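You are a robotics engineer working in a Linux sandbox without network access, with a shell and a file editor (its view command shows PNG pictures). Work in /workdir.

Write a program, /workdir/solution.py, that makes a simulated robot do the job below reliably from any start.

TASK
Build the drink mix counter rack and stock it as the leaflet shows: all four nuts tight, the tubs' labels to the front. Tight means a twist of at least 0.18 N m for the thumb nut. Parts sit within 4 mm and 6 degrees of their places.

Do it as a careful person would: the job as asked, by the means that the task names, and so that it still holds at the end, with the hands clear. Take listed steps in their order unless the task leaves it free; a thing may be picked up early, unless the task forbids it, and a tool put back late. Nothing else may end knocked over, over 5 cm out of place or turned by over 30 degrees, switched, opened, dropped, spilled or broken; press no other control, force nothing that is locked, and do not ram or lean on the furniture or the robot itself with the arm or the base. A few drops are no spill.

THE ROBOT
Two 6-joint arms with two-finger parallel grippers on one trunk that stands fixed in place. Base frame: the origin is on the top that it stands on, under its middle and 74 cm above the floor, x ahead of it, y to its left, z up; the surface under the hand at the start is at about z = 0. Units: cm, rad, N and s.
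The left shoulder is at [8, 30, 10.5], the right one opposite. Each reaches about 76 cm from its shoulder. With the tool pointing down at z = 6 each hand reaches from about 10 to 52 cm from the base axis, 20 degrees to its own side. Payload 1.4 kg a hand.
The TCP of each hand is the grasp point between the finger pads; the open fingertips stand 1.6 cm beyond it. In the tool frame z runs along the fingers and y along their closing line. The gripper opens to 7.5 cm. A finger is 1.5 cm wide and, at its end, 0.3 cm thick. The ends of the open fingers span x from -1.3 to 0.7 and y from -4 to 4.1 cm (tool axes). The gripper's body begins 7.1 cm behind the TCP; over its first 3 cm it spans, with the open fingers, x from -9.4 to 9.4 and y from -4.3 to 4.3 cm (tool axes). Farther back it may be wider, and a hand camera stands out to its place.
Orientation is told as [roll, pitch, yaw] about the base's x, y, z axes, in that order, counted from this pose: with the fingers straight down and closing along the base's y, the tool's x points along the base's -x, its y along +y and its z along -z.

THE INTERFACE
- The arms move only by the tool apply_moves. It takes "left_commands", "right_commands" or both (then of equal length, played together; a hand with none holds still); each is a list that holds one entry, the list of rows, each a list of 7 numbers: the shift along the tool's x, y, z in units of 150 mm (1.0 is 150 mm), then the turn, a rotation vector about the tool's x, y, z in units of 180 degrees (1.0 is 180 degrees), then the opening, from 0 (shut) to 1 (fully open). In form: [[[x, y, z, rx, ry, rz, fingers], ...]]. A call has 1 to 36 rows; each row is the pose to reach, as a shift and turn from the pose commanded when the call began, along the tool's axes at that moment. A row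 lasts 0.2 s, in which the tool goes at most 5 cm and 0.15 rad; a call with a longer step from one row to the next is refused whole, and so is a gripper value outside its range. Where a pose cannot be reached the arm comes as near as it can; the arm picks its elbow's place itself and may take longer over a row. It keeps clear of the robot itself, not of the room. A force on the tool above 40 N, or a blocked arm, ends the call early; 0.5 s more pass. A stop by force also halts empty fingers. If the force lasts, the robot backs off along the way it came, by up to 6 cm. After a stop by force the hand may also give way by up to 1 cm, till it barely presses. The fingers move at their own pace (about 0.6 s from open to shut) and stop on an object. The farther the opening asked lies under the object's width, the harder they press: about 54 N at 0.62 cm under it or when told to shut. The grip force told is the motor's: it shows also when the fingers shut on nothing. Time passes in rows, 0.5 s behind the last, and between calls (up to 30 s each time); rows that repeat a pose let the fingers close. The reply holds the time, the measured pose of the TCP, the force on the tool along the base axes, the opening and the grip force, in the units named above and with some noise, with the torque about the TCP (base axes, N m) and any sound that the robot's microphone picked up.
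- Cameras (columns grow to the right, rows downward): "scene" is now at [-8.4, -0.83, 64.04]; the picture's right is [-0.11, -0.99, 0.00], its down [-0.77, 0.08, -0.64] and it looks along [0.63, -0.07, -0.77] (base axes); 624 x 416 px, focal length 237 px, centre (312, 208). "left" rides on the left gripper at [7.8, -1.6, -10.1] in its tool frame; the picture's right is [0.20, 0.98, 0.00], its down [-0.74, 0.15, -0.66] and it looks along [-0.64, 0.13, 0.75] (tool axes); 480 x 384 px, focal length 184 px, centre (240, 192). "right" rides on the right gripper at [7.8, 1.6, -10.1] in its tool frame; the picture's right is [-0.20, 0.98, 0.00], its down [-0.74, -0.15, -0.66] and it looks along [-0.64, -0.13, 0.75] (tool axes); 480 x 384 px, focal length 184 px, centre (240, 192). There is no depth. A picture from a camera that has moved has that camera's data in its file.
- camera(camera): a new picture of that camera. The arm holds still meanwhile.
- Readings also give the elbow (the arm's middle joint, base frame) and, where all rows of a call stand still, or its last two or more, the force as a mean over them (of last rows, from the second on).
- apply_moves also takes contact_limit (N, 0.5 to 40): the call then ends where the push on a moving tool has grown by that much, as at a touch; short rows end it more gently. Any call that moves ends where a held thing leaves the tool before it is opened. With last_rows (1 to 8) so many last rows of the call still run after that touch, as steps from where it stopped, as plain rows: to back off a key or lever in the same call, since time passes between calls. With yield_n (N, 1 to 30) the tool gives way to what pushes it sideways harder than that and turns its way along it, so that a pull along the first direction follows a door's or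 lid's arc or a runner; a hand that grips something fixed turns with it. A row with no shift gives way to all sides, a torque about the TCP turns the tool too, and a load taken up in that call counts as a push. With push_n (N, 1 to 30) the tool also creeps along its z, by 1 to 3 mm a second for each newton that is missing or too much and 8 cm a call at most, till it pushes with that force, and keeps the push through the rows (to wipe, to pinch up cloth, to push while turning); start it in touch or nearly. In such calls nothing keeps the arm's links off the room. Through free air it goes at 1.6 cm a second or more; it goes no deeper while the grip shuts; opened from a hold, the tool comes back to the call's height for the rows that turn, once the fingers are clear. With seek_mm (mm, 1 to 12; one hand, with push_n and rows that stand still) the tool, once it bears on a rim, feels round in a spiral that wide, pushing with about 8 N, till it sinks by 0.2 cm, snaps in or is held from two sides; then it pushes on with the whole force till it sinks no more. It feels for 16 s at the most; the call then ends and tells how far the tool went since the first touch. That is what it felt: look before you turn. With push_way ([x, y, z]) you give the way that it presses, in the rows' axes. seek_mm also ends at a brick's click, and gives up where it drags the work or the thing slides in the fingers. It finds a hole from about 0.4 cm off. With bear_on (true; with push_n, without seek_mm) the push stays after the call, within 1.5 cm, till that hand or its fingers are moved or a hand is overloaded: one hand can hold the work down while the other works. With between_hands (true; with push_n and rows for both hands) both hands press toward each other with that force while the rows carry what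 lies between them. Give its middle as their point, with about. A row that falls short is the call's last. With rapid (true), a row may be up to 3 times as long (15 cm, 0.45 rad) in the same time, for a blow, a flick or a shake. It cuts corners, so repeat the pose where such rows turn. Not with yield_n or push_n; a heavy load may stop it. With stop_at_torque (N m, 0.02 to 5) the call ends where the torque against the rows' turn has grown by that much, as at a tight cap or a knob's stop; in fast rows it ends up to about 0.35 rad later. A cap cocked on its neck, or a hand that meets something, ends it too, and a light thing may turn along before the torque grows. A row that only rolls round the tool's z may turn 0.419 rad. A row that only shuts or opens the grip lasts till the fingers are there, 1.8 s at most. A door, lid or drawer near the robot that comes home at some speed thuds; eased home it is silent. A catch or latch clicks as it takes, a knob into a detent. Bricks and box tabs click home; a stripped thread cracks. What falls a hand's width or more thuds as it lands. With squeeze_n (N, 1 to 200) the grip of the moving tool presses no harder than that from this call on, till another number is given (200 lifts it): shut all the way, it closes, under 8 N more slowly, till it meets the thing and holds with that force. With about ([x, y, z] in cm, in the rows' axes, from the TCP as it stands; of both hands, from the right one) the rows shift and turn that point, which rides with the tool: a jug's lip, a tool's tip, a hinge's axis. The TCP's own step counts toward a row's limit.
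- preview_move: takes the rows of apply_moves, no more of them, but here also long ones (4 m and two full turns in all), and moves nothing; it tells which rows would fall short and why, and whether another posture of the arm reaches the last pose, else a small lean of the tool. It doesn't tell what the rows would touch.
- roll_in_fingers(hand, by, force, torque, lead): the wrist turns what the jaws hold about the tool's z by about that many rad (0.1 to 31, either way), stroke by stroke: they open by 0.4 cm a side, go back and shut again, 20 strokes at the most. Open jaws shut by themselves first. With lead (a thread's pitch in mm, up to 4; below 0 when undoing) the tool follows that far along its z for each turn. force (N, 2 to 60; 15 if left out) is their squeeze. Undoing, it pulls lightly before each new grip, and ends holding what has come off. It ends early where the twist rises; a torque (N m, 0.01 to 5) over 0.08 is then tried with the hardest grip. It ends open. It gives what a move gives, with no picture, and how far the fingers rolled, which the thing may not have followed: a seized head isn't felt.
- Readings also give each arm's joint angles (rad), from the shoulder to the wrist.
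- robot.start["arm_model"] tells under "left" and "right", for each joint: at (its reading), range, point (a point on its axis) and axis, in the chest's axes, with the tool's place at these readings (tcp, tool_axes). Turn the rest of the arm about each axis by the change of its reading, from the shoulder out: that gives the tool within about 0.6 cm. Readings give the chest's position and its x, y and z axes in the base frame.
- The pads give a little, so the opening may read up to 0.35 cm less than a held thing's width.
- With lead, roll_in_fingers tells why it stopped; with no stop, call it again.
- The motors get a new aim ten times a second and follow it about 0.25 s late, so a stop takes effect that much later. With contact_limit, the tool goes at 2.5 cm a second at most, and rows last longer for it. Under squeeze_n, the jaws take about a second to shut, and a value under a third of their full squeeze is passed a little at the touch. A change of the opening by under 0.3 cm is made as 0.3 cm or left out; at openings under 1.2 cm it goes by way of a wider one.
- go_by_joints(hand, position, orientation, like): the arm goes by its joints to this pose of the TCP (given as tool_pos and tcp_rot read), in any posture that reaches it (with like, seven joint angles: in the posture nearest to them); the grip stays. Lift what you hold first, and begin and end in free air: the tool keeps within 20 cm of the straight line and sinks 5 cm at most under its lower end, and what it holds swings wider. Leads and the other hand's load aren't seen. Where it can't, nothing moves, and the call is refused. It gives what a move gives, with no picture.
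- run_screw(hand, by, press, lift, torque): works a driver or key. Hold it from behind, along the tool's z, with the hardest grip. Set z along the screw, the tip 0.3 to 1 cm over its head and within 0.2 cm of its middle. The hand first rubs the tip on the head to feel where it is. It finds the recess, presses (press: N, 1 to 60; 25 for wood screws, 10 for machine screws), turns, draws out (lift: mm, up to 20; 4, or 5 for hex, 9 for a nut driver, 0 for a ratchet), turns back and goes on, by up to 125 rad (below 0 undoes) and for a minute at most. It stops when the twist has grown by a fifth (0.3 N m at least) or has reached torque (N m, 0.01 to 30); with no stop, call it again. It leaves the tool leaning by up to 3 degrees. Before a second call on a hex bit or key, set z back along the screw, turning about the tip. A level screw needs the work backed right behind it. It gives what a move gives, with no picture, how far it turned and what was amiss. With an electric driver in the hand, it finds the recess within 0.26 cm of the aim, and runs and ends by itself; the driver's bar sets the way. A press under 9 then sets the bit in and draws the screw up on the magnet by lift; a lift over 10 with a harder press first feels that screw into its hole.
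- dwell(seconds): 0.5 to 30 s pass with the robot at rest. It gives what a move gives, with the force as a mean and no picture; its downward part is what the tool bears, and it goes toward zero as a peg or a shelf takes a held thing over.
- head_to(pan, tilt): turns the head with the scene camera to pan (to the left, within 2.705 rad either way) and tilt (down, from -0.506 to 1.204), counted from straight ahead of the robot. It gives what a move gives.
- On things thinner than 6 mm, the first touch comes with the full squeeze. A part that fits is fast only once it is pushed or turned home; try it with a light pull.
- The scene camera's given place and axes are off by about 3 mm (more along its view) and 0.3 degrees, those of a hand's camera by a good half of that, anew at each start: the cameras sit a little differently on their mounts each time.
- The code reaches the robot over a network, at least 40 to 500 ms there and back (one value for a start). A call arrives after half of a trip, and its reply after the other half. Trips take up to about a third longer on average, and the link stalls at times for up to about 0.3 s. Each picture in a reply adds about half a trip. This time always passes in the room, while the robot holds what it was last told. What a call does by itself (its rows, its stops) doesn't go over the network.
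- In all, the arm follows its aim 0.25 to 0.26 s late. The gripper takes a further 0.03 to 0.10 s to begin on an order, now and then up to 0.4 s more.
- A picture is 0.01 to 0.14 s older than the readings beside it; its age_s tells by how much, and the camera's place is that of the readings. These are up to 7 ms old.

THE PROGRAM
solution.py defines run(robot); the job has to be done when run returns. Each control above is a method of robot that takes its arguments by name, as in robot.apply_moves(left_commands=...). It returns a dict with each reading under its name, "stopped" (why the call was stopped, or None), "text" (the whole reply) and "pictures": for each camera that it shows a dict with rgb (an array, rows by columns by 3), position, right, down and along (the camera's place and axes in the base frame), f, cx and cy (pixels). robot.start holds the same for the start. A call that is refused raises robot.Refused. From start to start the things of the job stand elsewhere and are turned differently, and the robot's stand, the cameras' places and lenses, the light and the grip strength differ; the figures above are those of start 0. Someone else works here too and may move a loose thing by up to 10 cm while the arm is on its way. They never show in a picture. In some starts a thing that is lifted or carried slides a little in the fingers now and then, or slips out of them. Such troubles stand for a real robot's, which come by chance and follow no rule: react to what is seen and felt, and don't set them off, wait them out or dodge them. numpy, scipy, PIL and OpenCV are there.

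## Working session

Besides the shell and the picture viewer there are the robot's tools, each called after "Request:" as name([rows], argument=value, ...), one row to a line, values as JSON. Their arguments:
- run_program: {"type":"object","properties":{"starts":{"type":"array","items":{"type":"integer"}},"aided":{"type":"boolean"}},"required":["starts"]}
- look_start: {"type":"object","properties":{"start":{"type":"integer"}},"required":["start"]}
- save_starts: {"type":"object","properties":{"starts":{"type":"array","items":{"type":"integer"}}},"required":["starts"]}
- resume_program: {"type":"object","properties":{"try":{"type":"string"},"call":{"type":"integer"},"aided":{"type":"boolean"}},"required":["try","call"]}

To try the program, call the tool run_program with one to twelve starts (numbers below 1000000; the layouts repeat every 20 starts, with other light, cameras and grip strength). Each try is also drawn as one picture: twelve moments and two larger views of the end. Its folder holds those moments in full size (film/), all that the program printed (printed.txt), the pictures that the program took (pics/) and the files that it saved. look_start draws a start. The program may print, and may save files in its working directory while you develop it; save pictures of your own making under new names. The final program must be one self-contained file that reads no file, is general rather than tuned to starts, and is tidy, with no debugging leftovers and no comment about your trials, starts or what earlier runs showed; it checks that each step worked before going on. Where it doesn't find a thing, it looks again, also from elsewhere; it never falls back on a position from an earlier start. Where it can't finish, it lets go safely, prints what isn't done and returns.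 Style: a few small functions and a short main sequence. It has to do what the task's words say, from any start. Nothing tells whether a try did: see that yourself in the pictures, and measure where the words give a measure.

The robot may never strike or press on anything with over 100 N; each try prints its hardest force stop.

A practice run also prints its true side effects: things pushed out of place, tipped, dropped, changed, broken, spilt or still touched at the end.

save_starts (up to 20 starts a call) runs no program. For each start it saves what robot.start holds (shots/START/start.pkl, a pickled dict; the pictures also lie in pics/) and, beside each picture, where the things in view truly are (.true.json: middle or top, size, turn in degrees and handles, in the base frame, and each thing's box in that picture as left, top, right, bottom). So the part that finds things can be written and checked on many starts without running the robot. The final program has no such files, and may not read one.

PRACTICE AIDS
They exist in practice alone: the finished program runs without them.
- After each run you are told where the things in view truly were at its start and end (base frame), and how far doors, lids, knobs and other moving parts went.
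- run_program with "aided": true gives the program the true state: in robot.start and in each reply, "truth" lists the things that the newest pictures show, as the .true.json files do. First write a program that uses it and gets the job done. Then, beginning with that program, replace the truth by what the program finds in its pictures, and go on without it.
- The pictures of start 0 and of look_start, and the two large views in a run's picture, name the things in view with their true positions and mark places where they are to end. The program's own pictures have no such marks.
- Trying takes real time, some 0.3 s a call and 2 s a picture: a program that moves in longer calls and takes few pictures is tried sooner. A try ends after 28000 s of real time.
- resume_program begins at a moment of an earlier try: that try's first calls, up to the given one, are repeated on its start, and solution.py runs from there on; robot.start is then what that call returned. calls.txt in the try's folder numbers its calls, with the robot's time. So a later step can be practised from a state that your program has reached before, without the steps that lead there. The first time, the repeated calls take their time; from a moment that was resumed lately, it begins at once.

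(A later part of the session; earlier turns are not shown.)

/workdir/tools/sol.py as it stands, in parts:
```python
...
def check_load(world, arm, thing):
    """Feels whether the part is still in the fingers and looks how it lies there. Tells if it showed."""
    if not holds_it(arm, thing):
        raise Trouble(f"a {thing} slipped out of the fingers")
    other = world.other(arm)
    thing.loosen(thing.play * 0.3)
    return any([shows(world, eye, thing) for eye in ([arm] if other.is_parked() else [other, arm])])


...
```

```bash
cd /workdir && cat tools/lg.sh; echo; awk '/STEP stock upper 0/{on=1} on' runs/042_start116/dev.txt | cut -c1-170 | grep -v "CALL\|TEXT" | head -150
```

```text
#!/bin/bash
# lg.sh run [grep -v pattern]
cut -c1-400 /workdir/runs/$1*/dev.txt | sed 's/base\[.*//; s/array//g; s/, */ /g; s/  */ /g' | grep -v "${2:-ZZZ}" | cut -c1-${W:-200}

[770 1468s] STEP stock upper 0
[770 1468s]    plan 0.4 ('left', 40)
[771 1474s] close_in left lemon tub@[ 46.15 -12.14  -0.01]
[775 1484s]   o176 left d0.02,0.03 fit 270/270 tub:52:0.88 tub[-0.06  0.06 -0.01] y-1 t0.2/0 base[-0.26 -0.05  0.06] y0 t0.2/0
[777 1486s]   o177 left d0.04,0.06 fit 248/248 tub:52:0.88 tub[-0.04  0.06 -0.01] y-1 t0.2/0 base[-0.26 -0.05  0.06] y0 t0.2/0
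[781 1492s]   o178 left d0.03,0.07 fit 208/208 tub:34:0.88 tub[-0.04  0.06 -0.  ] y0 t0.1/0 base[-0.26 -0.05  0.06] y0 t0.2/0
[781 1492s] carry_over left lemon tub@[ 46.26 -12.14   2.1 ] 0
[784 1502s]   o179 left d0.04,0.18 fit 588/588 tub:34:0.94 tub[-0.02 -0.04  0.09] y1 t0.1/0 base[-0.26 -0.05  0.06] y0 t0.2/0
[786 1511s] enter left lemon tub@[23.79  1.36 15.39]
[788 1512s]   o180 right d0.02,0.06 fit 800/800 tub:34:0.76 tub[-0.18 -0.05  0.12] y0 t0.6/1 base[-0.26 -0.05  0.06] y0 t0.2/0
[789 1512s]   o181 left d0.05,0.12 fit 636/636 tub:34:0.88 tub[-0.1  -0.    0.11] y0 t0.6/1 base[-0.26 -0.05  0.06] y0 t0.2/0
[791 1515s]    hover [ 0.09 -0.02  0.38] [ 0.02  0.09  0.38  0.05 -0.18  0.12]
[793 1516s]   o182 right d0.00,0.02 fit 748/785 tub:25:0.88 tub[-0.04  0.02  0.16] y0 t0.1/0 base[-0.26 -0.05  0.06] y0 t0.2/0
[794 1516s]   o183 left d0.02,0.08 fit 603/603 tub:31:0.97 tub[-0.06  0.    0.17] y0 t0.1/0 base[-0.26 -0.05  0.06] y0 t0.2/0
[794 1516s]    down  [ 0.06 -0.07 -0.91] [ 0.07  0.06 -0.91 -0.06 -0.09  0.16]
[796 1518s]   o184 right d0.00,0.01 fit 744/782 tub:26:0.85 tub[-0.15 -0.04  0.13] y0 t0.2/0 base[-0.26 -0.05  0.06] y0 t0.2/0
[797 1518s]   o185 left d0.02,0.05 fit 596/596 tub:29:0.93 tub[-0.05 -0.05  0.16] y0 t0.1/0 base[-0.26 -0.05  0.06] y0 t0.2/0
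[797 1518s]    floor [ 0.02  0.07  0.08 -0.04  0.04  0.25]
[797 1518s] let_go left lemon tub@[23.95  1.45 11.86] base@[20.94  1.45  0.06]
[800 1522s]   o186 right d0.01,0.03 fit 798/798 tub:37:0.97 tub[-0.17 -0.08  0.21] y0 t0.1/0 base[-0.26 -0.05  0.06] y0 t0.2/0
[800 1522s]    end   [ 0.05  0.05  0.13 -0.09  0.04  0.24] True 0
[800 1522s] STEP stock upper 1
[800 1522s]    plan 0.4 ('right', 40)
[802 1534s] close_in right lemon tub@[50.13 -4.32 -0.05]
[806 1545s]   o187 right d0.09,0.16 fit 236/236 tub:52:0.87 tub[-0.08  0.08 -0.05] y-3 t0.3/0 base[-0.26 -0.05  0.06] y0 t0.2/0
[808 1547s]   o188 right d0.06,0.10 fit 182/182 tub:52:0.81 tub[-0.08  0.08 -0.05] y-2 t0.3/0 base[-0.26 -0.05  0.06] y0 t0.2/0
[817 1557s]   o189 right d0.06,0.14 fit 144/144 tub:34:0.79 tub[-0.07  0.13 -0.  ] y-0 t1.9/2 base[-0.26 -0.05  0.06] y0 t0.2/0
[817 1557s] carry_over right lemon tub@[49.63 -4.62  1.3 ] 0
[820 1567s]   o190 right d0.02,0.10 fit 600/613 tub:34:0.71 tub[-0.02  0.19  0.06] y0 t0.6/1 base[-0.26 -0.05  0.06] y0 t0.2/0
[822 1578s] enter right lemon tub@[23.81 -4.02 15.66]
[824 1579s]   o191 left d0.04,0.12 fit 682/682 tub:35:0.83 tub[-0.19  0.05  0.2 ] y1 t0.5/1 base[-0.26 -0.05  0.06] y0 t0.2/0
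[825 1579s]   o192 right d0.02,0.04 fit 657/657 tub:34:0.79 tub[-0.19 -0.01  0.24] y1 t2.1/1 base[-0.26 -0.05  0.06] y0 t0.2/0
[828 1583s]    hover [0.05 0.17 0.41] [-0.17  0.05  0.41  0.07  0.05  0.38]
[830 1584s]   o193 left d0.01,0.01 fit 666/666 tub:27:0.74 tub[-0.2   0.03  0.12] y1 t0.0/2 base[-0.26 -0.05  0.06] y0 t0.2/0
[831 1584s]   o194 right d0.02,0.05 fit 651/651 tub:35:0.83 tub[-0.16  0.09  0.06] y1 t1.8/2 base[-0.26 -0.05  0.06] y0 t0.2/0
[831 1584s]    down  [ 0.11 -0.12 -1.02] [ 0.12  0.11 -1.02 -0.75 -1.64 -0.32]
[833 1587s]   o195 left d0.01,0.01 fit 669/669 tub:28:0.61 tub[-0.25  0.09  0.11] y1 t0.2/1 base[-0.26 -0.05  0.06] y0 t0.2/0
[834 1587s]   o196 right d0.02,0.04 fit 656/656 tub:27:0.78 tub[-0.21  0.11  0.1 ] y2 t0.4/1 base[-0.26 -0.05  0.06] y0 t0.2/0
[834 1587s]    floor [ 0.13 -0.01  0.02 -0.11 -0.35  0.98]
[834 1587s] let_go right lemon tub@[23.88 -4.01 11.8 ] base@[20.93  1.45  0.06]
[837 1591s]   o197 left d0.00,0.02 fit 696/696 tub:36:0.86 tub[-0.19  0.05  0.2 ] y2 t0.3/0 base[-0.26 -0.05  0.06] y0 t0.2/0
[837 1591s]    end   [ 0.19  0.01  0.12 -0.25 -0.23  0.97] True 0
[837 1591s] STEP stock upper -1
[837 1591s]    plan inf staging 2.09 ('right', array([ 42.  , -37.57,   0.  ]), 0)
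[837 1591s] move_on_table lemon tub@[ 53.64 -38.37  -0.02] right
[839 1603s] close_in right lemon tub@[ 53.64 -38.37  -0.02]
[842 1609s]   o198 right d0.03,0.11 fit 79/79 tub:50:0.82 tub[ 0.13 -0.24 -0.01] y-5 t0.3/0 base[-0.26 -0.05  0.06] y0 t0.2/0
[844 1611s]   o199 right d0.05,0.09 fit 73/73 tub:50:0.70 tub[ 0.13 -0.22 -0.01] y-5 t0.2/0 base[-0.26 -0.05  0.06] y0 t0.2/0
[850 1618s]   o200 right d0.00,0.01 fit 54/54 tub:32:1.00 tub[ 0.08 -0.04  0.01] y-5 t0.9/1 base[-0.26 -0.05  0.06] y0 t0.2/0
[850 1618s] carry_over right lemon tub@[ 53.42 -38.37   2.21]
[852 1623s]   o201 right d0.00,0.04 fit 524/524 tub:32:0.78 tub[ 0.02 -0.03 -0.02] y-5 t0.7/2 base[-0.26 -0.05  0.06] y0 t0.2/0
[854 1626s] let_go right lemon tub@[ 41.93 -37.61  -0.04]
[857 1630s]   o202 right d0.01,0.09 fit 616/616 tub:50:0.90 tub[ 0.02 -0.09 -0.  ] y-5 t0.0/0 base[-0.26 -0.05  0.06] y0 t0.2/0
[857 1630s]    plan 0.63 ('right', 40)
[857 1630s] close_in right lemon tub@[ 41.93 -37.69  -0.  ]
[861 1640s]   o203 right d0.02,0.07 fit 69/69 tub:52:0.81 tub[ 0.02 -0.11  0.  ] y-1 t0.0/0 base[-0.26 -0.05  0.06] y0 t0.2/0
[863 1642s]   o204 right d0.04,0.09 fit 66/66 tub:52:0.75 tub[ 0.01 -0.14  0.01] y-1 t0.0/0 base[-0.26 -0.05  0.06] y0 t0.2/0
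[867 1648s]   o205 right d0.00,0.01 fit 32/32 tub:32:0.88 tub[-0.02 -0.25 -0.  ] y-2 t1.7/1 base[-0.26 -0.05  0.06] y0 t0.2/0
[867 1648s] carry_over right lemon tub@[ 41.62 -37.93   2.3 ] 0
[870 1661s]   o206 right d0.05,0.14 fit 379/379 tub:25:0.92 tub[-0.13  0.36  0.01] y-0 t2.8/2 base[-0.26 -0.05  0.06] y0 t0.2/0
[872 1672s] enter right lemon tub@[23.93  6.61 14.91]
[874 1673s]   o207 left d0.05,0.16 fit 821/837 tub:39:0.87 tub[-0.3   0.03  0.18] y-0 t0.7/1 base[-0.26 -0.05  0.06] y0 t0.2/0
[875 1673s]   o208 right d0.06,0.11 fit 340/353 tub:24:0.83 tub[-0.16  0.24  0.07] y0 t0.2/1 base[-0.26 -0.05  0.06] y0 t0.2/0
[878 1677s]    hover [0.05 0.   0.23] [-0.    0.05  0.23  0.18 -0.11 -0.12]
[880 1678s]   o209 left d0.00,0.02 fit 804/820 tub:30:0.67 tub[-0.27  0.    0.03] y0 t1.0/0 base[-0.26 -0.05  0.06] y0 t0.2/0
[881 1678s]   o210 right d0.01,0.03 fit 289/301 tub:25:0.88 tub[ 0.11  1.51 -0.23] y1 t1.6/0 base[-0.26 -0.05  0.06] y0 t0.2/0
[881 1678s]    down  [ 0.22  1.46 -1.  ] [-1.46  0.22 -1.   -0.68  1.4   1.13]
[883 1681s]   o211 left d0.00,0.02 fit 813/829 tub:36:0.67 tub[ 0.78  3.78 -1.68] y1 t2.5/1 base[-0.26 -0.05  0.06] y0 t0.2/0
[884 1681s]   o212 right d0.02,0.05 fit 262/340 tub:49:0.41 tub:22:0.86 tub[ 0.21  1.95 -0.73] y2 t8.8/1 base[-0.26 -0.05  0.06] y0 t0.2/0
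[884 1681s]    floor [-0.18  0.01 -0.07 -2.93 -8.29  0.19]
[886 1684s]   o213 left d0.00,0.01 fit 736/816 tub:32:0.16 tub[ 0.23  2.04 -0.43] y2 t1.0/9 base[-0.26 -0.05  0.06] y0 t0.2/0
[887 1684s]   o214 right d0.02,0.04 fit 252/297 tub:31:0.74 tub[ 0.43  2.6  -0.41] y2 t1.2/9 base[-0.26 -0.05  0.06] y0 t0.2/0
[887 1684s]    floor [-0.94  0.08  0.51 -0.15  1.2   0.47]
[889 1687s]   o215 left d0.00,0.01 fit 737/818 tub:36:0.14 tub[ 0.43  2.59 -0.4 ] y1 t0.8/9 base[-0.26 -0.05  0.06] y0 t0.2/0
[890 1687s]   o216 right d0.00,0.02 fit 287/320 tub:29:0.69 tub[ 0.43  2.63 -0.38] y2 t0.4/9 base[-0.26 -0.05  0.06] y0 t0.2/0
[890 1687s]    floor [-0.33  0.19  0.44  0.06  0.42  1.08]
[892 1689s]   o217 left d0.00,0.01 fit 736/814 tub:34:0.24 tub[ 0.47  2.58 -0.36] y3 t1.0/10 base[-0.26 -0.05  0.06] y0 t0.2/0
[893 1689s]   o218 right d0.02,0.05 fit 258/319 tub:29:0.79 tub[ 0.5   2.6  -0.37] y3 t0.7/10 base[-0.26 -0.05  0.06] y0 t0.2/0
[893 1689s]    floor [-0.32  0.26  0.45  0.1   0.73  0.36]
[895 1692s]   o219 left d0.00,0.01 fit 735/811 tub:32:0.16 tub[ 0.47  2.55 -0.39] y2 t0.8/10 base[-0.26 -0.05  0.06] y0 t0.2/0
[896 1692s]   o220 right d0.02,0.04 fit 286/315 tub:29:0.76 tub[ 0.46  2.59 -0.36] y3 t0.5/10 base[-0.26 -0.05  0.06] y0 t0.2/0
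[896 1692s]    floor [-0.3   0.11  0.46  0.05  0.49  1.17]
[898 1694s]   o221 left d0.00,0.01 fit 735/812 tub:33:0.18 tub[ 0.55  2.55 -0.39] y4 t0.7/10 base[-0.26 -0.05  0.06] y0 t0.2/0
[899 1694s]   o222 right d0.02,0.06 fit 274/322 tub:29:0.69 tub[ 0.56  2.62 -0.36] y4 t0.4/10 base[-0.26 -0.05  0.06] y0 t0.2/0
[899 1694s]    floor [-0.32  0.12  0.46  0.12  0.38  0.34]
[899 1694s] let_go right lemon tub@[23.97  7.14 12.24] base@[20.93  1.46  0.06]
[902 1699s]   o223 left d0.00,0.01 fit 791/848 tub:41:0.34 tub[ 0.66 -1.78  0.84] y31 t0.4/71 base[-0.26 -0.05  0.06] y0 t0.2/0
[903 1699s]   o224 right d0.04,0.10 fit 230/333 tub:39:0.23 tub[ 0.66 -1.78  0.84] y31 t0.4/71 base[-0.26 -0.05  0.06] y0 t0.2/0
[903 1699s] search base@[20.93  1.46  0.06] 13
[903 1699s]   -> False
[903 1699s]    end   [-0.32  0.12  0.56  0.12  0.38  0.34] False 0
[903 1699s] inspect lemon tub@[23.97  7.14 12.24]
[907 1716s]   o225 left d0.02,0.03 fit 307/575 holder:120:0.54 frame:52:0.44 tub:51:0.20 tub[ 0.66 -1.78  0.84] y31 t0.4/71 base[-0.26 -0.05  0.06] y0 t0.2/0
[907 1716s] search base@[20.93  1.45  0.06] 13
[907 1716s]   -> False
[912 1737s]   o226 right d0.04,0.12 fit 287/437 nut:56:0.25 tub:53:0.23 tub[ 0.66 -1.78  0.84] y31 t0.4/71 base[-0.26 -0.05  0.06] y0 t0.2/0
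[912 1737s] search base@[20.93  1.45  0.06] 13
[912 1737s]   -> False
[912 1737s] TROUBLE stock a lemon tub is not at its place 
[912 1737s] recover
[912 1737s] find_again lemon tub@[23.97  7.14 12.24]
[912 1737s] stands_in_slot lemon tub@[23.97  7.14 12.24]
[912 1737s]   -> False
[912 1737s] search_near 16 True
[916 1756s]   o227 left d0.02,0.16 fit 1040/1079  
[916 1756s] search lemon tub@[23.97  7.14 12.24] 16
[916 1756s]   -> False
[919 1765s]   o228 scene d0.29,0.18 fit 1426/1426  
[919 1765s] search lemon tub@[23.96  7.14 12.24]
[919 1765s]   -> False
[921 1767s]   o229 scene d0.12,0.06 fit 1395/1443 nut:48:0.46 
[921 1767s] search lemon tub@[23.97  7.16 12.24]
[921 1767s]   -> True
[921 1767s] search_near True 17
[924 1779s]   o230 left d0.01,0.15 fit 946/946  
[924 1779s] search lemon tub@[23.3   5.91 13.48]
[924 1779s]   -> True
[924 1779s] look_at lemon tub@[23.42  5.88 13.67]
[926 1783s]   o231 left d0.03,0.08 fit 959/959 tub:51:0.80 tub[-0.13 -0.05  0.1 ] y-5 t72.1/71 base[-0.27 -0.03  0.06] y0 t0.2/0
[926 1783s]    plan inf staging 2.98 ('left', array([26.  , 26.43,  0.  ]), 0)
[926 1783s] move_on_table lemon tub@[23.41  5.91 13.64] left
[926 1783s] close_in left lemon tub@[23.41  5.91 13.64]
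[929 1793s]   o232 left d0.04,0.11 fit 1006/1006 tub:50:0.82 tub[-0.11 -0.05  0.08] y-9 t72.0/71 base[-0.27 -0.03  0.06] y0 t0.2/0
[931 1795s]   o233 left d0.05,0.14 fit 629/712 tub:52:0.75 tub[-0.11 -0.05  0.07] y-12 t71.9/71 base[-0.27 -0.03  0.06] y0 t0.2/0
[936 1802s]   o234 left d0.04,0.09 fit 605/605 tub:32:0.84 tub[-0.12  0.03  0.01] y-16 t71.0/71 base[-0.27 -0.03  0.06] y0 t0.2/0
[936 1802s] carry_over left lemon tub@[23.1  6.  15.5]
[939 1813s]   o235 left d0.01,0.05 fit 246/246 tub:33:0.85 tub[-0.22  0.19  0.07] y-5 t0.1/0 base[-0.27 -0.03  0.06] y0 t0.2/0
[941 1816s] let_go left lemon tub@[26.1  26.47  0.06]
[944 1819s]   o236 left d0.01,0.03 fit 280/280 tub:50:0.80 tub[-0.27  0.15 -0.  ] y-6 t0.0/0 base[-0.27 -0.03  0.06] y0 t0.2/0
[944 1819s]    plan 0.86 ('left', 40)
[944 1819s] close_in left lemon tub@[26.03 26.45 -0.  ]
[947 1827s]   o237 left d0.05,0.20 fit 720/730 tub:52:0.87 tub[-0.3   0.11  0.01] y-5 t0.0/0 base[-0.27 -0.03  0.06] y0 t0.2/0
[949 1829s]   o238 left d0.01,0.02 fit 710/723 tub:52:0.88 tub[-0.31  0.11  0.01] y-5 t0.0/0 base[-0.27 -0.03  0.06] y0 t0.2/0
[953 1834s]   o239 left d0.01,0.05 fit 685/685 tub:33:0.91 tub[-0.34  0.07  0.07] y-3 t0.9/1 base[-0.27 -0.03  0.06] y0 t0.2/0
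[953 1834s] carry_over left lemon tub@[25.73 26.33  2.47] 0
[956 1845s]   o240 left d0.02,0.08 fit 787/787 tub:33:0.88 tub[-0.1   0.04  0.12] y-2 t0.4/0 base[-0.27 -0.03  0.06] y0 t0.2/0
[958 1857s] enter left lemon tub@[23.81  7.25 15.52]
[960 1858s]   o241 right d0.06,0.18 fit 376/376 tub:33:0.88 tub[-0.22  0.08  0.09] y-2 t0.6/1 base[-0.27 -0.03  0.06] y0 t0.2/0
[961 1858s]   o242 left d0.02,0.05 fit 797/797 tub:33:0.94 tub[-0.18  0.08  0.12] y-1 t0.7/1 base[-0.27 -0.03  0.06] y0 t0.2/0
[963 1861s]    hover [0.06 0.04 0.37] [-0.04  0.06  0.37  0.06 -0.07  0.04]
[965 1863s]   o243 right d0.01,0.02 fit 362/362 tub:23:0.87 tub[-0.22  0.01  0.08] y-1 t0.3/0 base[-0.27 -0.03  0.06] y0 t0.2/0
[966 1863s]   o244 left d0.01,0.03 fit 768/768 tub:31:0.84 tub[-0.19  0.02  0.12] y-1 t0.2/0 base[-0.27 -0.03  0.06] y0 t0.2/0
[966 1863s]    down  [ 0.08 -0.02 -0.76] [ 0.02  0.08 -0.76  0.07 -0.24  0.54]
[968 1865s]   o245 right d0.01,0.02 fit 360/360 tub:21:0.76 tub[-0.15  0.09  0.04] y-1 t0.2/0 base[-0.27 -0.03  0.06] y0 t0.2/0
[969 1865s]   o246 left d0.01,0.02 fit 781/781 tub:27:0.89 tub[-0.14  0.08  0.07] y-1 t0.2/0 base[-0.27 -0.03  0.06] y0 t0.2/0
[969 1865s]    floor [ 0.16 -0.08  0.2  -0.05 -0.18 -0.34]
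[971 1867s]   o247 right d0.01,0.00 fit 362/362 tub:20:0.85 tub[-0.19  0.03  0.12] y-2 t0.3/0 base[-0.27 -0.03  0.06] y0 t0.2/0
[972 1867s]   o248 left d0.02,0.09 fit 776/776 tub:27:0.89 tub[-0.2   0.02  0.14] y-2 t0.3/0 base[-0.27 -0.03  0.06] y0 t0.2/0
[972 1867s]    floor [ 0.12 -0.05  0.07 -0.21 -0.26  0.06]
[972 1867s] let_go left lemon tub@[23.79  6.71 11.84] base@[20.93  1.47  0.06]
```

```bash
cd /workdir && cat tools/mont.py | head -20; python tools/mont.py /tmp/m.jpg 2 0.7 runs/042_start116/o208.jpg runs/042_start116/o209.jpg runs/042_start116/o210.jpg runs/042_start116/o211.jpg; ls runs/042_start116 | grep -v "^o[0-9]" | head -20; ls runs/042_start116/pics | wc -l
```

```text
import sys,cv2,numpy as np
# usage: mont.py out cols scale files...
out,cols,sc=sys.argv[1],int(sys.argv[2]),float(sys.argv[3])
ims=[]
for f in sys.argv[4:]:
    crop=None
    if ':' in f: f,c=f.split(':');crop=[int(v) for v in c.split(',')]
    im=cv2.imread(f)
    if crop: im=im[crop[1]:crop[3],crop[0]:crop[2]]
    im=cv2.resize(im,None,fx=sc,fy=sc,interpolation=cv2.INTER_CUBIC if sc>1 else cv2.INTER_AREA)
    cv2.putText(im,'/'.join(f.split('/')[-3::2])[-32:],(3,12),0,0.4,(0,255,255),1)
    ims.append(im)
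h=max(i.shape[0] for i in ims);w=max(i.shape[1] for i in ims)
rows=(len(ims)+cols-1)//cols
M=np.zeros((rows*h,cols*w,3),np.uint8)
for k,i in enumerate(ims): M[k//cols*h:k//cols*h+i.shape[0],k%cols*w:k%cols*w+i.shape[1]]=i
cv2.imwrite(out,M)
calls.txt
dev.txt
film
film.png
moves.txt
pics
printed.txt
solution.py
state_check_rack.pkl
state_fit_nut.pkl
state_fit_shelf.pkl
state_fit_sign.pkl
state_look_around.pkl
state_set_base.pkl
718
```

View /tmp/m.jpg

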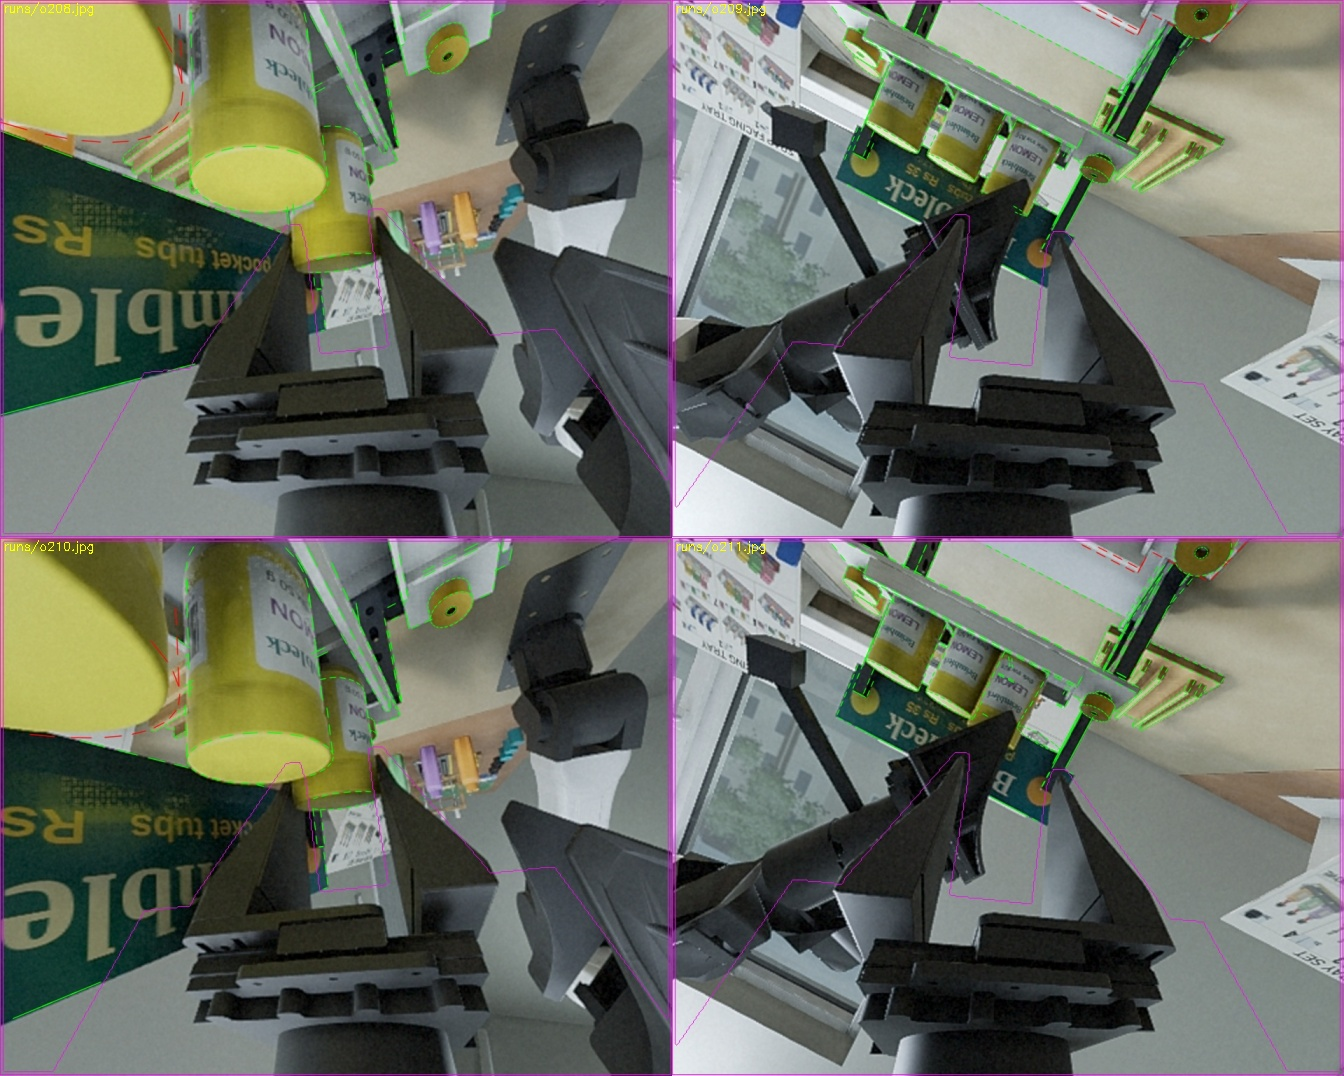

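```bash
cd /workdir && for d in runs/03[789]* runs/04[02]*; do echo "$d: $(grep -h 'TROUBLE' $d/dev.txt | grep -v 'no viewpoint' | sed 's/^\[[0-9]* //; s/\] TROUBLE//; s/ out of the fingers//' | cut -c1-60 | head -7 | tr '\n' '|')"; done | cut -c1-420
```

```text
runs/037_start105: 196s set_base the left arm was stopped on its way: stopped i|642s g the fingers do not get round a frame|735s g a frame does not go in|737s g neither hand can take a frame to its place|738s g neither hand can take a frame to its place|740s g neither hand can take a frame to its place|740s g the right hand cannot reach that far|
runs/037_start106: 
runs/037_start110: 684s g neither hand can take a sign to its place|684s g neither hand can take a sign to its place|684s g neither hand can take a sign to its place|684s g neither hand can take a sign to its place|684s g neither hand can take a sign to its place|684s g neither hand can take a sign to its place|
runs/037_start112: 
runs/038_start100: 194s set_base the right hand was stopped: stopped in row 4 (|1137s fit_nut the right hand was stopped: out of reach|1146s fit_nut the right hand was stopped: out of reach|1216s fit_nut a nut is not at its place|1306s fit_nut a nut is not at its place|1341s fit_nut a nut was not at its place|1360s fit_nut a nut was not at its place|
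runs/038_start105: 398s set_base the hands cannot slide the base on|398s set_base the hands cannot slide the base on|398s set_base the hands cannot slide the base on|398s set_base the hands cannot slide the base on|398s set_base the hands cannot slide the base on|398s set_base the hands cannot slide the base on|
runs/038_start110: 528s fit_shelf neither hand can take a shelf to its place|528s fit_shelf neither hand can take a shelf to its place|528s fit_shelf neither hand can take a shelf to its place|528s fit_shelf neither hand can take a shelf to its place|528s fit_shelf neither hand can take a shelf to its place|528s fit_shelf neither hand can take a shelf to its place|
runs/038_start112: 1166s fit_nut the fingers lost a nut while turning it|1206s fit_nut the fingers lost a nut while turning it|1264s fit_nut the fingers lost a nut while turning it|1291s fit_nut the fingers lost a nut while turning it|1292s fit_nut the left hand was stopped: out of reach|1293s fit_nut the left hand was stopped: out of reach|1407s stock a lemon tub does not sit right|
runs/039_start107: 174s set_base the right arm was stopped on its way: stopped |489s fit_shelf the right hand was stopped: out of reach |1330s fit_nut a nut does not go in |1415s fit_nut a nut does not go in |1499s fit_nut a nut does not go in |1557s fit_nut a nut was not at its place |1570s fit_nut the right hand cannot reach there |
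runs/039_start109: 476s fit_shelf the right hand was stopped: stopped in row 4 |566s fit_shelf the right hand was stopped: stopped in row 4 |662s fit_nut a nut was not at its place |675s fit_nut a nut has been moved |710s fit_nut the left arm was stopped on its way: stopped in|1946s stock a lemon tub does not sit right |2197s stock a orange tub is not at its place |
runs/039_start111: 
runs/039_start114: 501s fit_shelf a shelf has been moved |504s fit_shelf a shelf has been moved |504s fit_shelf neither hand can take a shelf to its place |504s fit_shelf neither hand can take a shelf to its place |504s fit_shelf neither hand can take a shelf to its place |504s fit_shelf neither hand can take a shelf to its place |504s fit_shelf neither hand can take a shelf to its place |
runs/040_start116: 164s set_base a nut has been moved |172s set_base a nut has been moved |211s set_base a nut has been moved |218s set_base a nut has been moved |226s set_base a nut has been moved |239s set_base a nut has been moved |250s set_base a nut has been moved |
runs/040_start118: 138s set_base a nut has been moved |148s set_base a nut has been moved |156s set_base a nut has been moved |167s set_base a nut has been moved |177s set_base a nut has been moved |189s set_base a nut has been moved |200s set_base a nut has been moved |
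runs/040_start120: 126s set_base a nut has been moved |135s set_base a nut has been moved |142s set_base a nut has been moved |152s set_base a nut has been moved |160s set_base a nut has been moved |169s set_base a nut has been moved |179s set_base a nut has been moved |
runs/040_start121: 120s set_base a nut has been moved |195s set_base a nut has been moved |208s set_base the left hand was stopped: out of reach |218s set_base the left hand was stopped: out of reach |228s set_base the left hand was stopped: out of reach |237s set_base the left hand was stopped: out of reach |246s set_base the left hand was stopped: out of reach |
runs/040_start122: 138s set_base a nut has been moved |153s set_base a nut has been moved |165s set_base a nut has been moved |177s set_base a nut has been moved |188s set_base a nut has been moved |198s set_base a nut has been moved |208s set_base a nut has been moved |
runs/040_start123: 127s set_base a nut has been moved |135s set_base a nut has been moved |146s set_base a nut has been moved |180s set_base a nut has been moved |194s set_base a nut has been moved |204s set_base a nut has been moved |210s set_base a nut has been moved |
runs/040_start124: 119s set_base a nut has been moved |127s set_base a nut has been moved |141s set_base a nut has been moved |149s set_base a nut has been moved |157s set_base a nut has been moved |164s set_base a nut has been moved |177s set_base a nut has been moved |
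runs/040_start128: 131s set_base a nut has been moved |140s set_base a nut has been moved |146s set_base a nut has been moved |152s set_base a nut has been moved |179s set_base a nut has been moved |203s set_base a nut has been moved |244s set_base a nut has been moved |
runs/042_start116: 484s fit_shelf the right hand was stopped: stopped in row 4 |1737s stock a lemon tub is not at its place |2025s stock a orange tub does not sit right |
runs/042_start118: 1599s stock the left arm was stopped on its way: stopped in |1858s stock the right arm was stopped on its way: stopped in|2169s stock a orange tub does not sit right |
runs/042_start120: 970s fit_nut a nut has been moved |1034s fit_nut a nut does not go in |1744s stock a lemon tub is not at its place |
runs/042_start121: 158s set_base a nut has been moved |191s set_base the fingers do not get round a nut |1995s stock a orange tub does not sit right |2139s check_rack a lemon tub does not sit right |2238s check_rack a lemon tub was not at its place |2286s check_rack a lemon tub has been moved |2341s check_rack a lemon tub has been moved |
runs/042_start122: 
runs/042_start123: 256s set_base the left arm was stopped on its way: stopped i|1371s fit_nut neither hand can take a nut to its place |1371s fit_nut neither hand can take a nut to its place |1371s fit_nut neither hand can take a nut to its place |1371s fit_nut neither hand can take a nut to its place |1371s fit_nut neither hand can take a nut to its place |1371s fit_nut neither hand can take a nut to its place |
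runs/042_start124: 146s set_base a nut has been moved |151s set_base a nut has been moved |2006s check_rack a lemon tub does not sit right |2075s check_rack a lemon tub was not at its place |2174s check_rack a lemon tub does not show in the fingers |2269s check_rack a lemon tub is not at its place |2403s check_rack neither hand can take a lemon tub to its pl|
runs/042_start128: 1507s stock the left hand was stopped: stopped in row 4 (lef|1606s stock a lemon tub does not sit right |1629s stock a lemon tub was not at its place |1970s stock the right arm was stopped on its way: stopped in|1994s stock neither hand can take a orange tub to its place |1994s stock neither hand can take a orange tub to its place |1994s stock neither hand can take a orange tub to its place |
```

```bash
cd /workdir && cat src/e_find.py
```

```text
# ---------------------------------------------------------------- finding the parts

def grid(*axes):
    return np.array(list(itertools.product(*axes)), float)


def ring(radius, z, count=8):
    return np.array([(radius * np.cos(a), radius * np.sin(a), z) for a in np.arange(count) * 2 * np.pi / count])


# Ranges of log(red / green), log(blue / green) and log(green), each counted from the table's.
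TINTS = {"grey": ((-0.2, -0.03), (0.07, 0.4), (-0.15, 0.9)), "dark": ((-0.3, 0), (0.05, 0.45), (-3, -0.1)),
         "white": ((-0.12, 0.03), (0.04, 0.3), (0.2, 1.2)), "teal": ((-2, -0.2), (-0.1, 0.4), (-1.5, 0.3)),
         "brass": ((0.02, 0.4), (-3, -0.35), (-1.3, 0.8)),
         "lemon": ((-0.12, 0.15), (-3, -0.35), (-0.6, 1)), "orange": ((0.16, 0.9), (-3, -0.35), (-1.2, 0.6))}
IN_HOLDER = [("frame", shift(5.2, 0, PLATE)), ("frame", shift(0, 0, PLATE)), ("sign", planar(-5.2, 0, np.pi / 2, PLATE))]
PLAY_IN_SLOT = {"frame": spread((0.1, 0.15, 0.03), (0.2, 1.2, 0.5)), "sign": spread((0.4, 0.1, 0.03), (2, 0.2, 0.4))}
ASKEW = {"frame": spread((0.3, 1.2, 0.5), (5, 4, 1.5)), "sign": spread((1.5, 0.3, 0.6), (6, 4, 1.5))}
# For each kind: a tint, points that show it, and their weight. Points of negative weight must not show it.
# A round part is taken to have its -y toward the camera.
PATCHES = {
    "base": [("grey", grid((-8, -4, 0, 4, 8), (-8, -4, 0, 4, 8.5), [PLATE]), 0.6),
             ("dark", grid((-SPAN, SPAN), range(-7, 9, 3), [1.8]), 0.4),
             ("grey", grid((-8, -4, 0, 4, 8), (-11.5, 12), [PLATE]), -0.3)],
    "holder": [("teal", grid([-5.2], range(-11, 12, 2), (3.5, 7.5)), 0.5),
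               ("dark", np.r_[grid((0, 5.2), [7.6], range(4, 20, 3)), grid((0, 5.2), range(-7, 8, 3), [3])], 0.5)],
    "shelf": [("white", grid(np.linspace(-11.7, 11.7, 9), (-1.7, 0, 1.7), [0.6]), 1),
              ("white", np.r_[grid((-10.5, 0, 10.5), (-4, 4), [0.4]), grid((-14, 14), (-2, 0, 2), [0.4])], -0.7)],
    **{flavour: [(flavour, grid((-1.3, 0, 1.3), [-1.9], (4.8, 5.3, 5.8)), 0.7), (flavour, ring(1.3, TUB_HEIGHT), 0.3),
                 (flavour, grid((-3.2, 3.2), (-1, 1), (4, 6)), -0.5)] for flavour in ("lemon", "orange")},
    "nut": [("brass", ring(0.8, 1.3), 1), ("brass", ring(2.4, 1), -0.8)],
    "frame": [("dark", np.r_[grid([0], range(-7, 9, 3), [0.9]), grid([0], [7.6], range(3, 19, 3)),
                             grid([0], [0.2], (3, 6, 9)), [(0, -7, 2.7), (0, -3, 2.7), (0, 4, 9.3)]], 1),
              ("dark", np.r_[grid([0], [4], (4, 6, 13, 17)), grid([0], (-4, 10.5), (7, 10))], -0.5)],
}
LOOSE = {"base": [None], "holder": [None], "shelf": [None] * 2, "tub": ["lemon", "orange"] * 3, "nut": [None] * 4}
FARTHEST = {"base": 50, "holder": 56, "shelf": 52, "tub": 66, "nut": 54, "frame": 60, "sign": 60}
CONVINCING = {"base": 1.1, "holder": 1.25, "shelf": 1.05, "tub": 1.25, "nut": 1.6, "frame": 1.25}
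TABLE = grid(np.arange(3, 66, 0.6), np.arange(-60, 58, 0.6), [0])


class Colours:
    """A view's colours, counted from those of the table, and where the arms hide it."""

    def __init__(self, world, view):
        self.view, self.to_camera = view, inv(view.owner.camera_pose())
        arms = np.uint8(~view.free)
        for ball in world.balls_in(view):
            centre = carry(self.to_camera, ball[:3])
            if centre[2] > ball[3]:
                cv2.circle(arms, np.int32(view.project(centre)), int(view.focal * ball[3] / centre[2]), 1, -1)
        self.free = arms == 0
        red, green, blue = np.log(view.smooth + 6).transpose(2, 0, 1)
        self.logs = np.dstack([red - green, blue - green, green])
        values, shown = self.at(self.logs, grid(range(0, 52), range(-40, 40), [0]))
        if shown.any():
            self.logs -= np.median(values[shown], axis=0)

    def at(self, image, points):
        """The image's values at these points of the room, and which of them show."""
        points = carry(self.to_camera, points)
        index = self.view.index(self.view.project(points))
        return image[index], self.free[index] & (points[..., 2] > 3)

    def tint(self, name):
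        low, high = np.array(TINTS[name]).T
        return cv2.GaussianBlur(np.float32(((self.logs > low) & (self.logs < high)).all(2)), (0, 0), 0.7)

    def outline_fits(self, shape, poses):
        """From 0 to 1: how well the shape's edges lie on the picture's at each of these poses."""
        poses, fits = self.to_camera @ poses, np.zeros(len(poses))
        eyes = -np.einsum("nij,ni->nj", poses[:, :3, :3], poses[:, :3, 3])
        sides = np.round(1.5 * eyes / norm(eyes, axis=1, keepdims=True)) @ (1, 5, 25)
        for group in (sides == side for side in np.unique(sides)):
            eye = eyes[group].mean(0)
            middles, halves = shape.edges(eye)
            some = RANDOM.permutation(np.flatnonzero(~shape.hides(eye, middles)))[:80]
            points, ends = (carry_each(poses[group], p[some]) for p in (middles, middles + halves))
            pixels, cap = self.view.project(points), self.view.focal * (0.5 if shape.round else 1) / norm(points, axis=2)
            fits[group] = 1 - self.view.mismatch(pixels, self.view.project(ends) - pixels, cap + 1)
        return fits

    def poses_to_try(self, thing, places, rest):
        if thing.shape.round and abs(rest[2, 2]) > 0.99:
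            x, y, _ = (self.view.owner.camera_pose()[:3, 3] - places).T
            yaws = np.arctan2(x, -y)
        else:
            if thing.kind != "nut":
                places = places[np.unique(np.round(places / 1.3), axis=0, return_index=True)[1]]
            yaws = np.arange(0, 180 if thing.kind in ("base", "shelf") else 360, 15 if thing.shape.round else 7.5) * DEG
            places, yaws = np.repeat(places, len(yaws), 0), np.tile(yaws, len(places))
        poses = planar_each(*places.T[:2], yaws) @ resting(thing.shape, rest)
        poses[:, 2, 3] += places[:, 2]
        return poses

    def likely_poses(self, thing, places, rest):
        """The poses at these places that suit the part best by colour and outline, with their colour's score."""
        poses, scores = self.poses_to_try(thing, places, rest), 0
        for name, points, weight in PATCHES[thing.flavour or thing.kind]:
            values, shown = self.at(self.tint(name), carry_each(poses, points))
            scores += weight * np.where(shown, values, 0.3).mean(1)
        best = np.argsort(-scores)[:min(8000, (scores > 0.3).sum())]
        poses, scores = poses[best], scores[best]
        merits, marks = scores + 1.5 * self.outline_fits(thing.shape, poses), carry_each(poses, grid([0], [0], (0, 5)))
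        for _ in range(10 if upright(rest) else 5):
            if merits.any():
                best = merits.argmax()
                yield poses[best], scores[best]
                merits[norm(marks - marks[best], axis=2).max(1) < 2.5] = 0

    def front_shows(self, base):
        """Above zero if the orange edge lies where the base's front is taken to be."""
        redness = []
        for side in (-1, 1):
            points = grid(range(-11, 12), side * np.arange(9.1, 10, 0.2), [0.7]).reshape(23, -1, 3)
            values, shown = self.at(self.logs[..., 0] - 0.3 * self.logs[..., 1], carry(base.pose(), points))
            redness.append(np.median(np.where(shown, values, 0.1).max(1)))
        return redness[0] - redness[1]


def free_places(world, thing, within, anyhow):
    """Where the part may lie: on the table, or if it may have fallen anyhow, on the other parts' floors too."""
    others = [t for t in world.things if not t.lost and not t.rides_on(thing)]
    floors = [carry(t.pose(), grid(*map(np.arange, t.shape.low[0, :2], t.shape.high[0, :2], (0.6, 0.6)),
                                   t.shape.high[0, 2:])) for t in others if anyhow and t.kind in ("base", "holder", "shelf")]
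    places = np.concatenate([TABLE, *floors])
    places = places[(norm(places[:, :2] - thing.place()[:2], axis=1) < within) & (places[:, 0] < FARTHEST[thing.kind])]
    places = places[(world.right_end - 6 < places[:, 1]) & (places[:, 1] < world.left_end + 6)]
    for other in others:
        places = places[other.shape.distance(carry(inv(other.pose()), places + [0, 0, 1])) > 0.9]
    return places


def search(world, view, thing, within=np.inf, needed=FITS, anyhow=False):
    """Looks for a loose part at most that far from its last place; anyhow: it may have fallen. Tells if it was found."""
    places, rests = free_places(world, thing, within, anyhow), RESTS[thing.kind][:None if anyhow else 1]
    colours, sight, belief = Colours(world, view), world.sight(view), world.belief
    group, last = [t for t in world.things if t.rides_on(thing)], thing.pose()
    before, results = (belief.means(), belief.cov.copy(), thing.parent, thing.missing), []
    for guess, score in [found for rest in rests if len(places) for found in colours.likely_poses(thing, places, rest)]:
        if results and score < max(results)[0] - 1.1 - 2 * anyhow:
            continue
        if thing.kind == "base" and guess[:2, 0] @ last[:2, 0] < 0:
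            guess = guess @ turn(z=np.pi)
        thing.put(None, guess, ON_TABLE * [2, 2, 1, 1, 1, 2.5] if upright(guess) else TUMBLED)
        thing.missing = False
        if not upright(guess):
            thing.rest_on(carry(guess, thing.shape.middles)[:, 2].min())
        seen = fit(belief, sight, group, needed).get(thing)
        merit = score + seen.quality + anyhow * seen.evidence() if seen and seen.fits and seen.count > 25 else 0
        alone = all(t is thing or t.lost or norm(t.place() - thing.place()) > 2 for t in world.all(thing.kind))
        if alone and merit > CONVINCING[thing.kind] + 0.2 * anyhow:
            results.append((merit + 0.05 * upright(guess), len(results), belief.means(), belief.cov))
        belief.set_means(before[0])
        belief.cov, thing.parent, thing.missing = before[1].copy(), *before[2:]
    if results:
        *_, means, belief.cov = max(results)
        belief.set_means(means)
        back = inv(thing.mean) @ last
        thing.mean = thing.mean @ turn(z=thing.shape.round * np.arctan2(back[1, 0] - back[0, 1], back[0, 0] + back[1, 1]))
        thing.parent, thing.missing, thing.placed, thing.confirmed, thing.clues = None, False, False, False, 0.0
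        thing.play = ON_TABLE if upright(thing.pose()) else TUMBLED
    return bool(results)


def survey(world, things, anyhow=False):
    """Searches for these parts with the scene camera, also turning the head. Returns those not found."""
    pan, tilt = world.robot.start["head pan, tilt"] + RANDOM.normal(size=2) * 0.1 * (world.troubles > 0)
    for more_pan, more_tilt in ((0, 0), (-0.4, -0.1), (0.4, 0)):
        world.robot.head_to(pan=pan + more_pan, tilt=min(tilt + more_tilt, 1.2))
        view = world.view(world.head)
        world.study(view)
        things = [thing for thing in things if not search(world, view, thing, anyhow=anyhow)]
        if not things:
            break
    return things


def expect_parts(world):
    """Enters the parts of the job, all still missing."""
    for kind, flavours in LOOSE.items():
        for flavour in flavours:
            world.add(kind, np.eye(4), flavour=flavour)
    for kind, local in IN_HOLDER:
        world.add(kind, local, PLAY_IN_SLOT[kind], world.the("holder")).missing = False


def find_bounds(world, colours):
    """Marks the leaflet that leans behind the tubs, and the neighbours' things on either side, as being in the way."""
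    places = np.array([t.place() for t in world.things if not t.lost])
    world.right_end, world.left_end = places[:, 1].min() - 7, max(41, places[:, 1].max() + 7)
    xs, middle = np.arange(44, 62, 0.5), world.the("base").place()[1] + 3
    paleness = colours.at(colours.logs[..., 1:].sum(2), grid(xs, middle + np.arange(-18, 19), [0]))[0].reshape(len(xs), -1)
    foot = xs[np.median(paleness[3:] - paleness[:-3], axis=1).argmax()]
    world.fixtures["leaflet"] = LEAFLET, shift(foot - 1, middle) @ turn(y=22 * DEG)
    world.fence(world.right_end, world.left_end)


# A tub's wall by bearing from the middle of its label and by height, and where that wall is printed white.
BEARING, HEIGHT = np.meshgrid(np.arange(360), np.arange(0.9, 4.2, 0.2))
WALL = np.dstack([2.02 * np.sin(BEARING * DEG), -2.02 * np.cos(BEARING * DEG), HEIGHT])
WHITE = (abs((BEARING + 179.5) % 360 - 180) < 52) | (abs(BEARING - 123.5) < 35.5) & (abs(HEIGHT - 2.53) < 1.33)


def read_label(world, view, tub):
    """Adds to the tub's clues how badly each of its turns explains the picture, and turns it to the best."""
    T, camera = tub.pose(), view.owner.camera_pose()
    points, outward = carry(T, WALL), (WALL * [0.5, 0.5, 0]) @ T[:3, :3].T
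    rays = camera[:3, 3] - points
    distance, pixels = norm(rays, axis=2), view.project(carry(inv(camera), points))
    facing = (rays * outward).sum(2) / distance
    shown = (facing > 0.2) & view.free[view.index(pixels)]
    if shown.sum() < 200 or distance.mean() > 40:
        return
    shown[shown] = ~hidden(camera[:3, 3], (points + 0.15 * outward)[shown], world.solids(), world.balls_in(view))
    rgb = cv2.remap(np.float32(view.rgb), np.float32(pixels), None, cv2.INTER_LINEAR) + 5
    white = np.clip((rgb[..., 2] / rgb[..., :2].max(2) - 0.35) / 0.5, 0, 1)
    against = shown * facing ** 2 * (20 / distance) ** 3 * (1 - 2 * white)
    tub.clues = tub.clues + np.fft.irfft(np.fft.rfft(against) * np.fft.rfft(WHITE).conj()).mean(0)
    best = int(gaussian_filter1d(tub.clues, 2, mode="wrap").argmin())
    tub.mean, tub.clues = tub.mean @ turn(z=best * DEG), np.roll(tub.clues - tub.clues[best], -best)


def label_doubt(tub):
    """By how many degrees the tub's turn may be off."""
    return abs(np.arange(-180, 180))[np.roll(tub.clues * np.ones(360), 180) < 0.6].max()
```

```bash
cd /workdir && for d in runs/03[789]* runs/042*; do grep -H "TEXT" $d/dev.txt | grep -v "turned\|roll\|reach\|twist\|torque" | sed 's/runs.//; s/.dev.txt//' | cut -c1-260; done | head -40
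```

```text
037_start105:[71 196s]   TEXT stopped in row 27 (left hand): the held thing left the tool; the commanded pose is now the measured one
038_start100:[70 194s]   TEXT stopped in row 4 (right hand): the held thing left the tool; the commanded pose is now the measured one
039_start107:[68 174s]   TEXT heard: thud | stopped in row 12 (right hand): the held thing left the tool; the commanded pose is now the measured one
039_start107:[1115 1785s]   TEXT stopped in row 15 (right hand): the held thing left the tool; the commanded pose is now the measured one
039_start109:[238 476s]   TEXT stopped in row 4 (right hand): the held thing left the tool; the commanded pose is now the measured one
039_start109:[291 566s]   TEXT stopped in row 4 (right hand): the held thing left the tool; the commanded pose is now the measured one
039_start109:[362 710s]   TEXT stopped in row 5 (left hand): the held thing left the tool; the commanded pose is now the measured one
042_start116:[253 484s]   TEXT stopped in row 4 (right hand): the held thing left the tool; the commanded pose is now the measured one
042_start118:[776 1599s]   TEXT stopped in row 5 (left hand): the held thing left the tool; the commanded pose is now the measured one
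042_start118:[898 1858s]   TEXT heard: thud | stopped in row 22 (right hand): the held thing left the tool; the commanded pose is now the measured one
042_start123:[98 256s]   TEXT stopped in row 17 (left hand): the held thing left the tool; the commanded pose is now the measured one
042_start128:[847 1507s]   TEXT stopped in row 4 (left hand): the held thing left the tool; the commanded pose is now the measured one
042_start128:[1103 1970s]   TEXT stopped in row 5 (right hand): the held thing left the tool; the commanded pose is now the measured one
```

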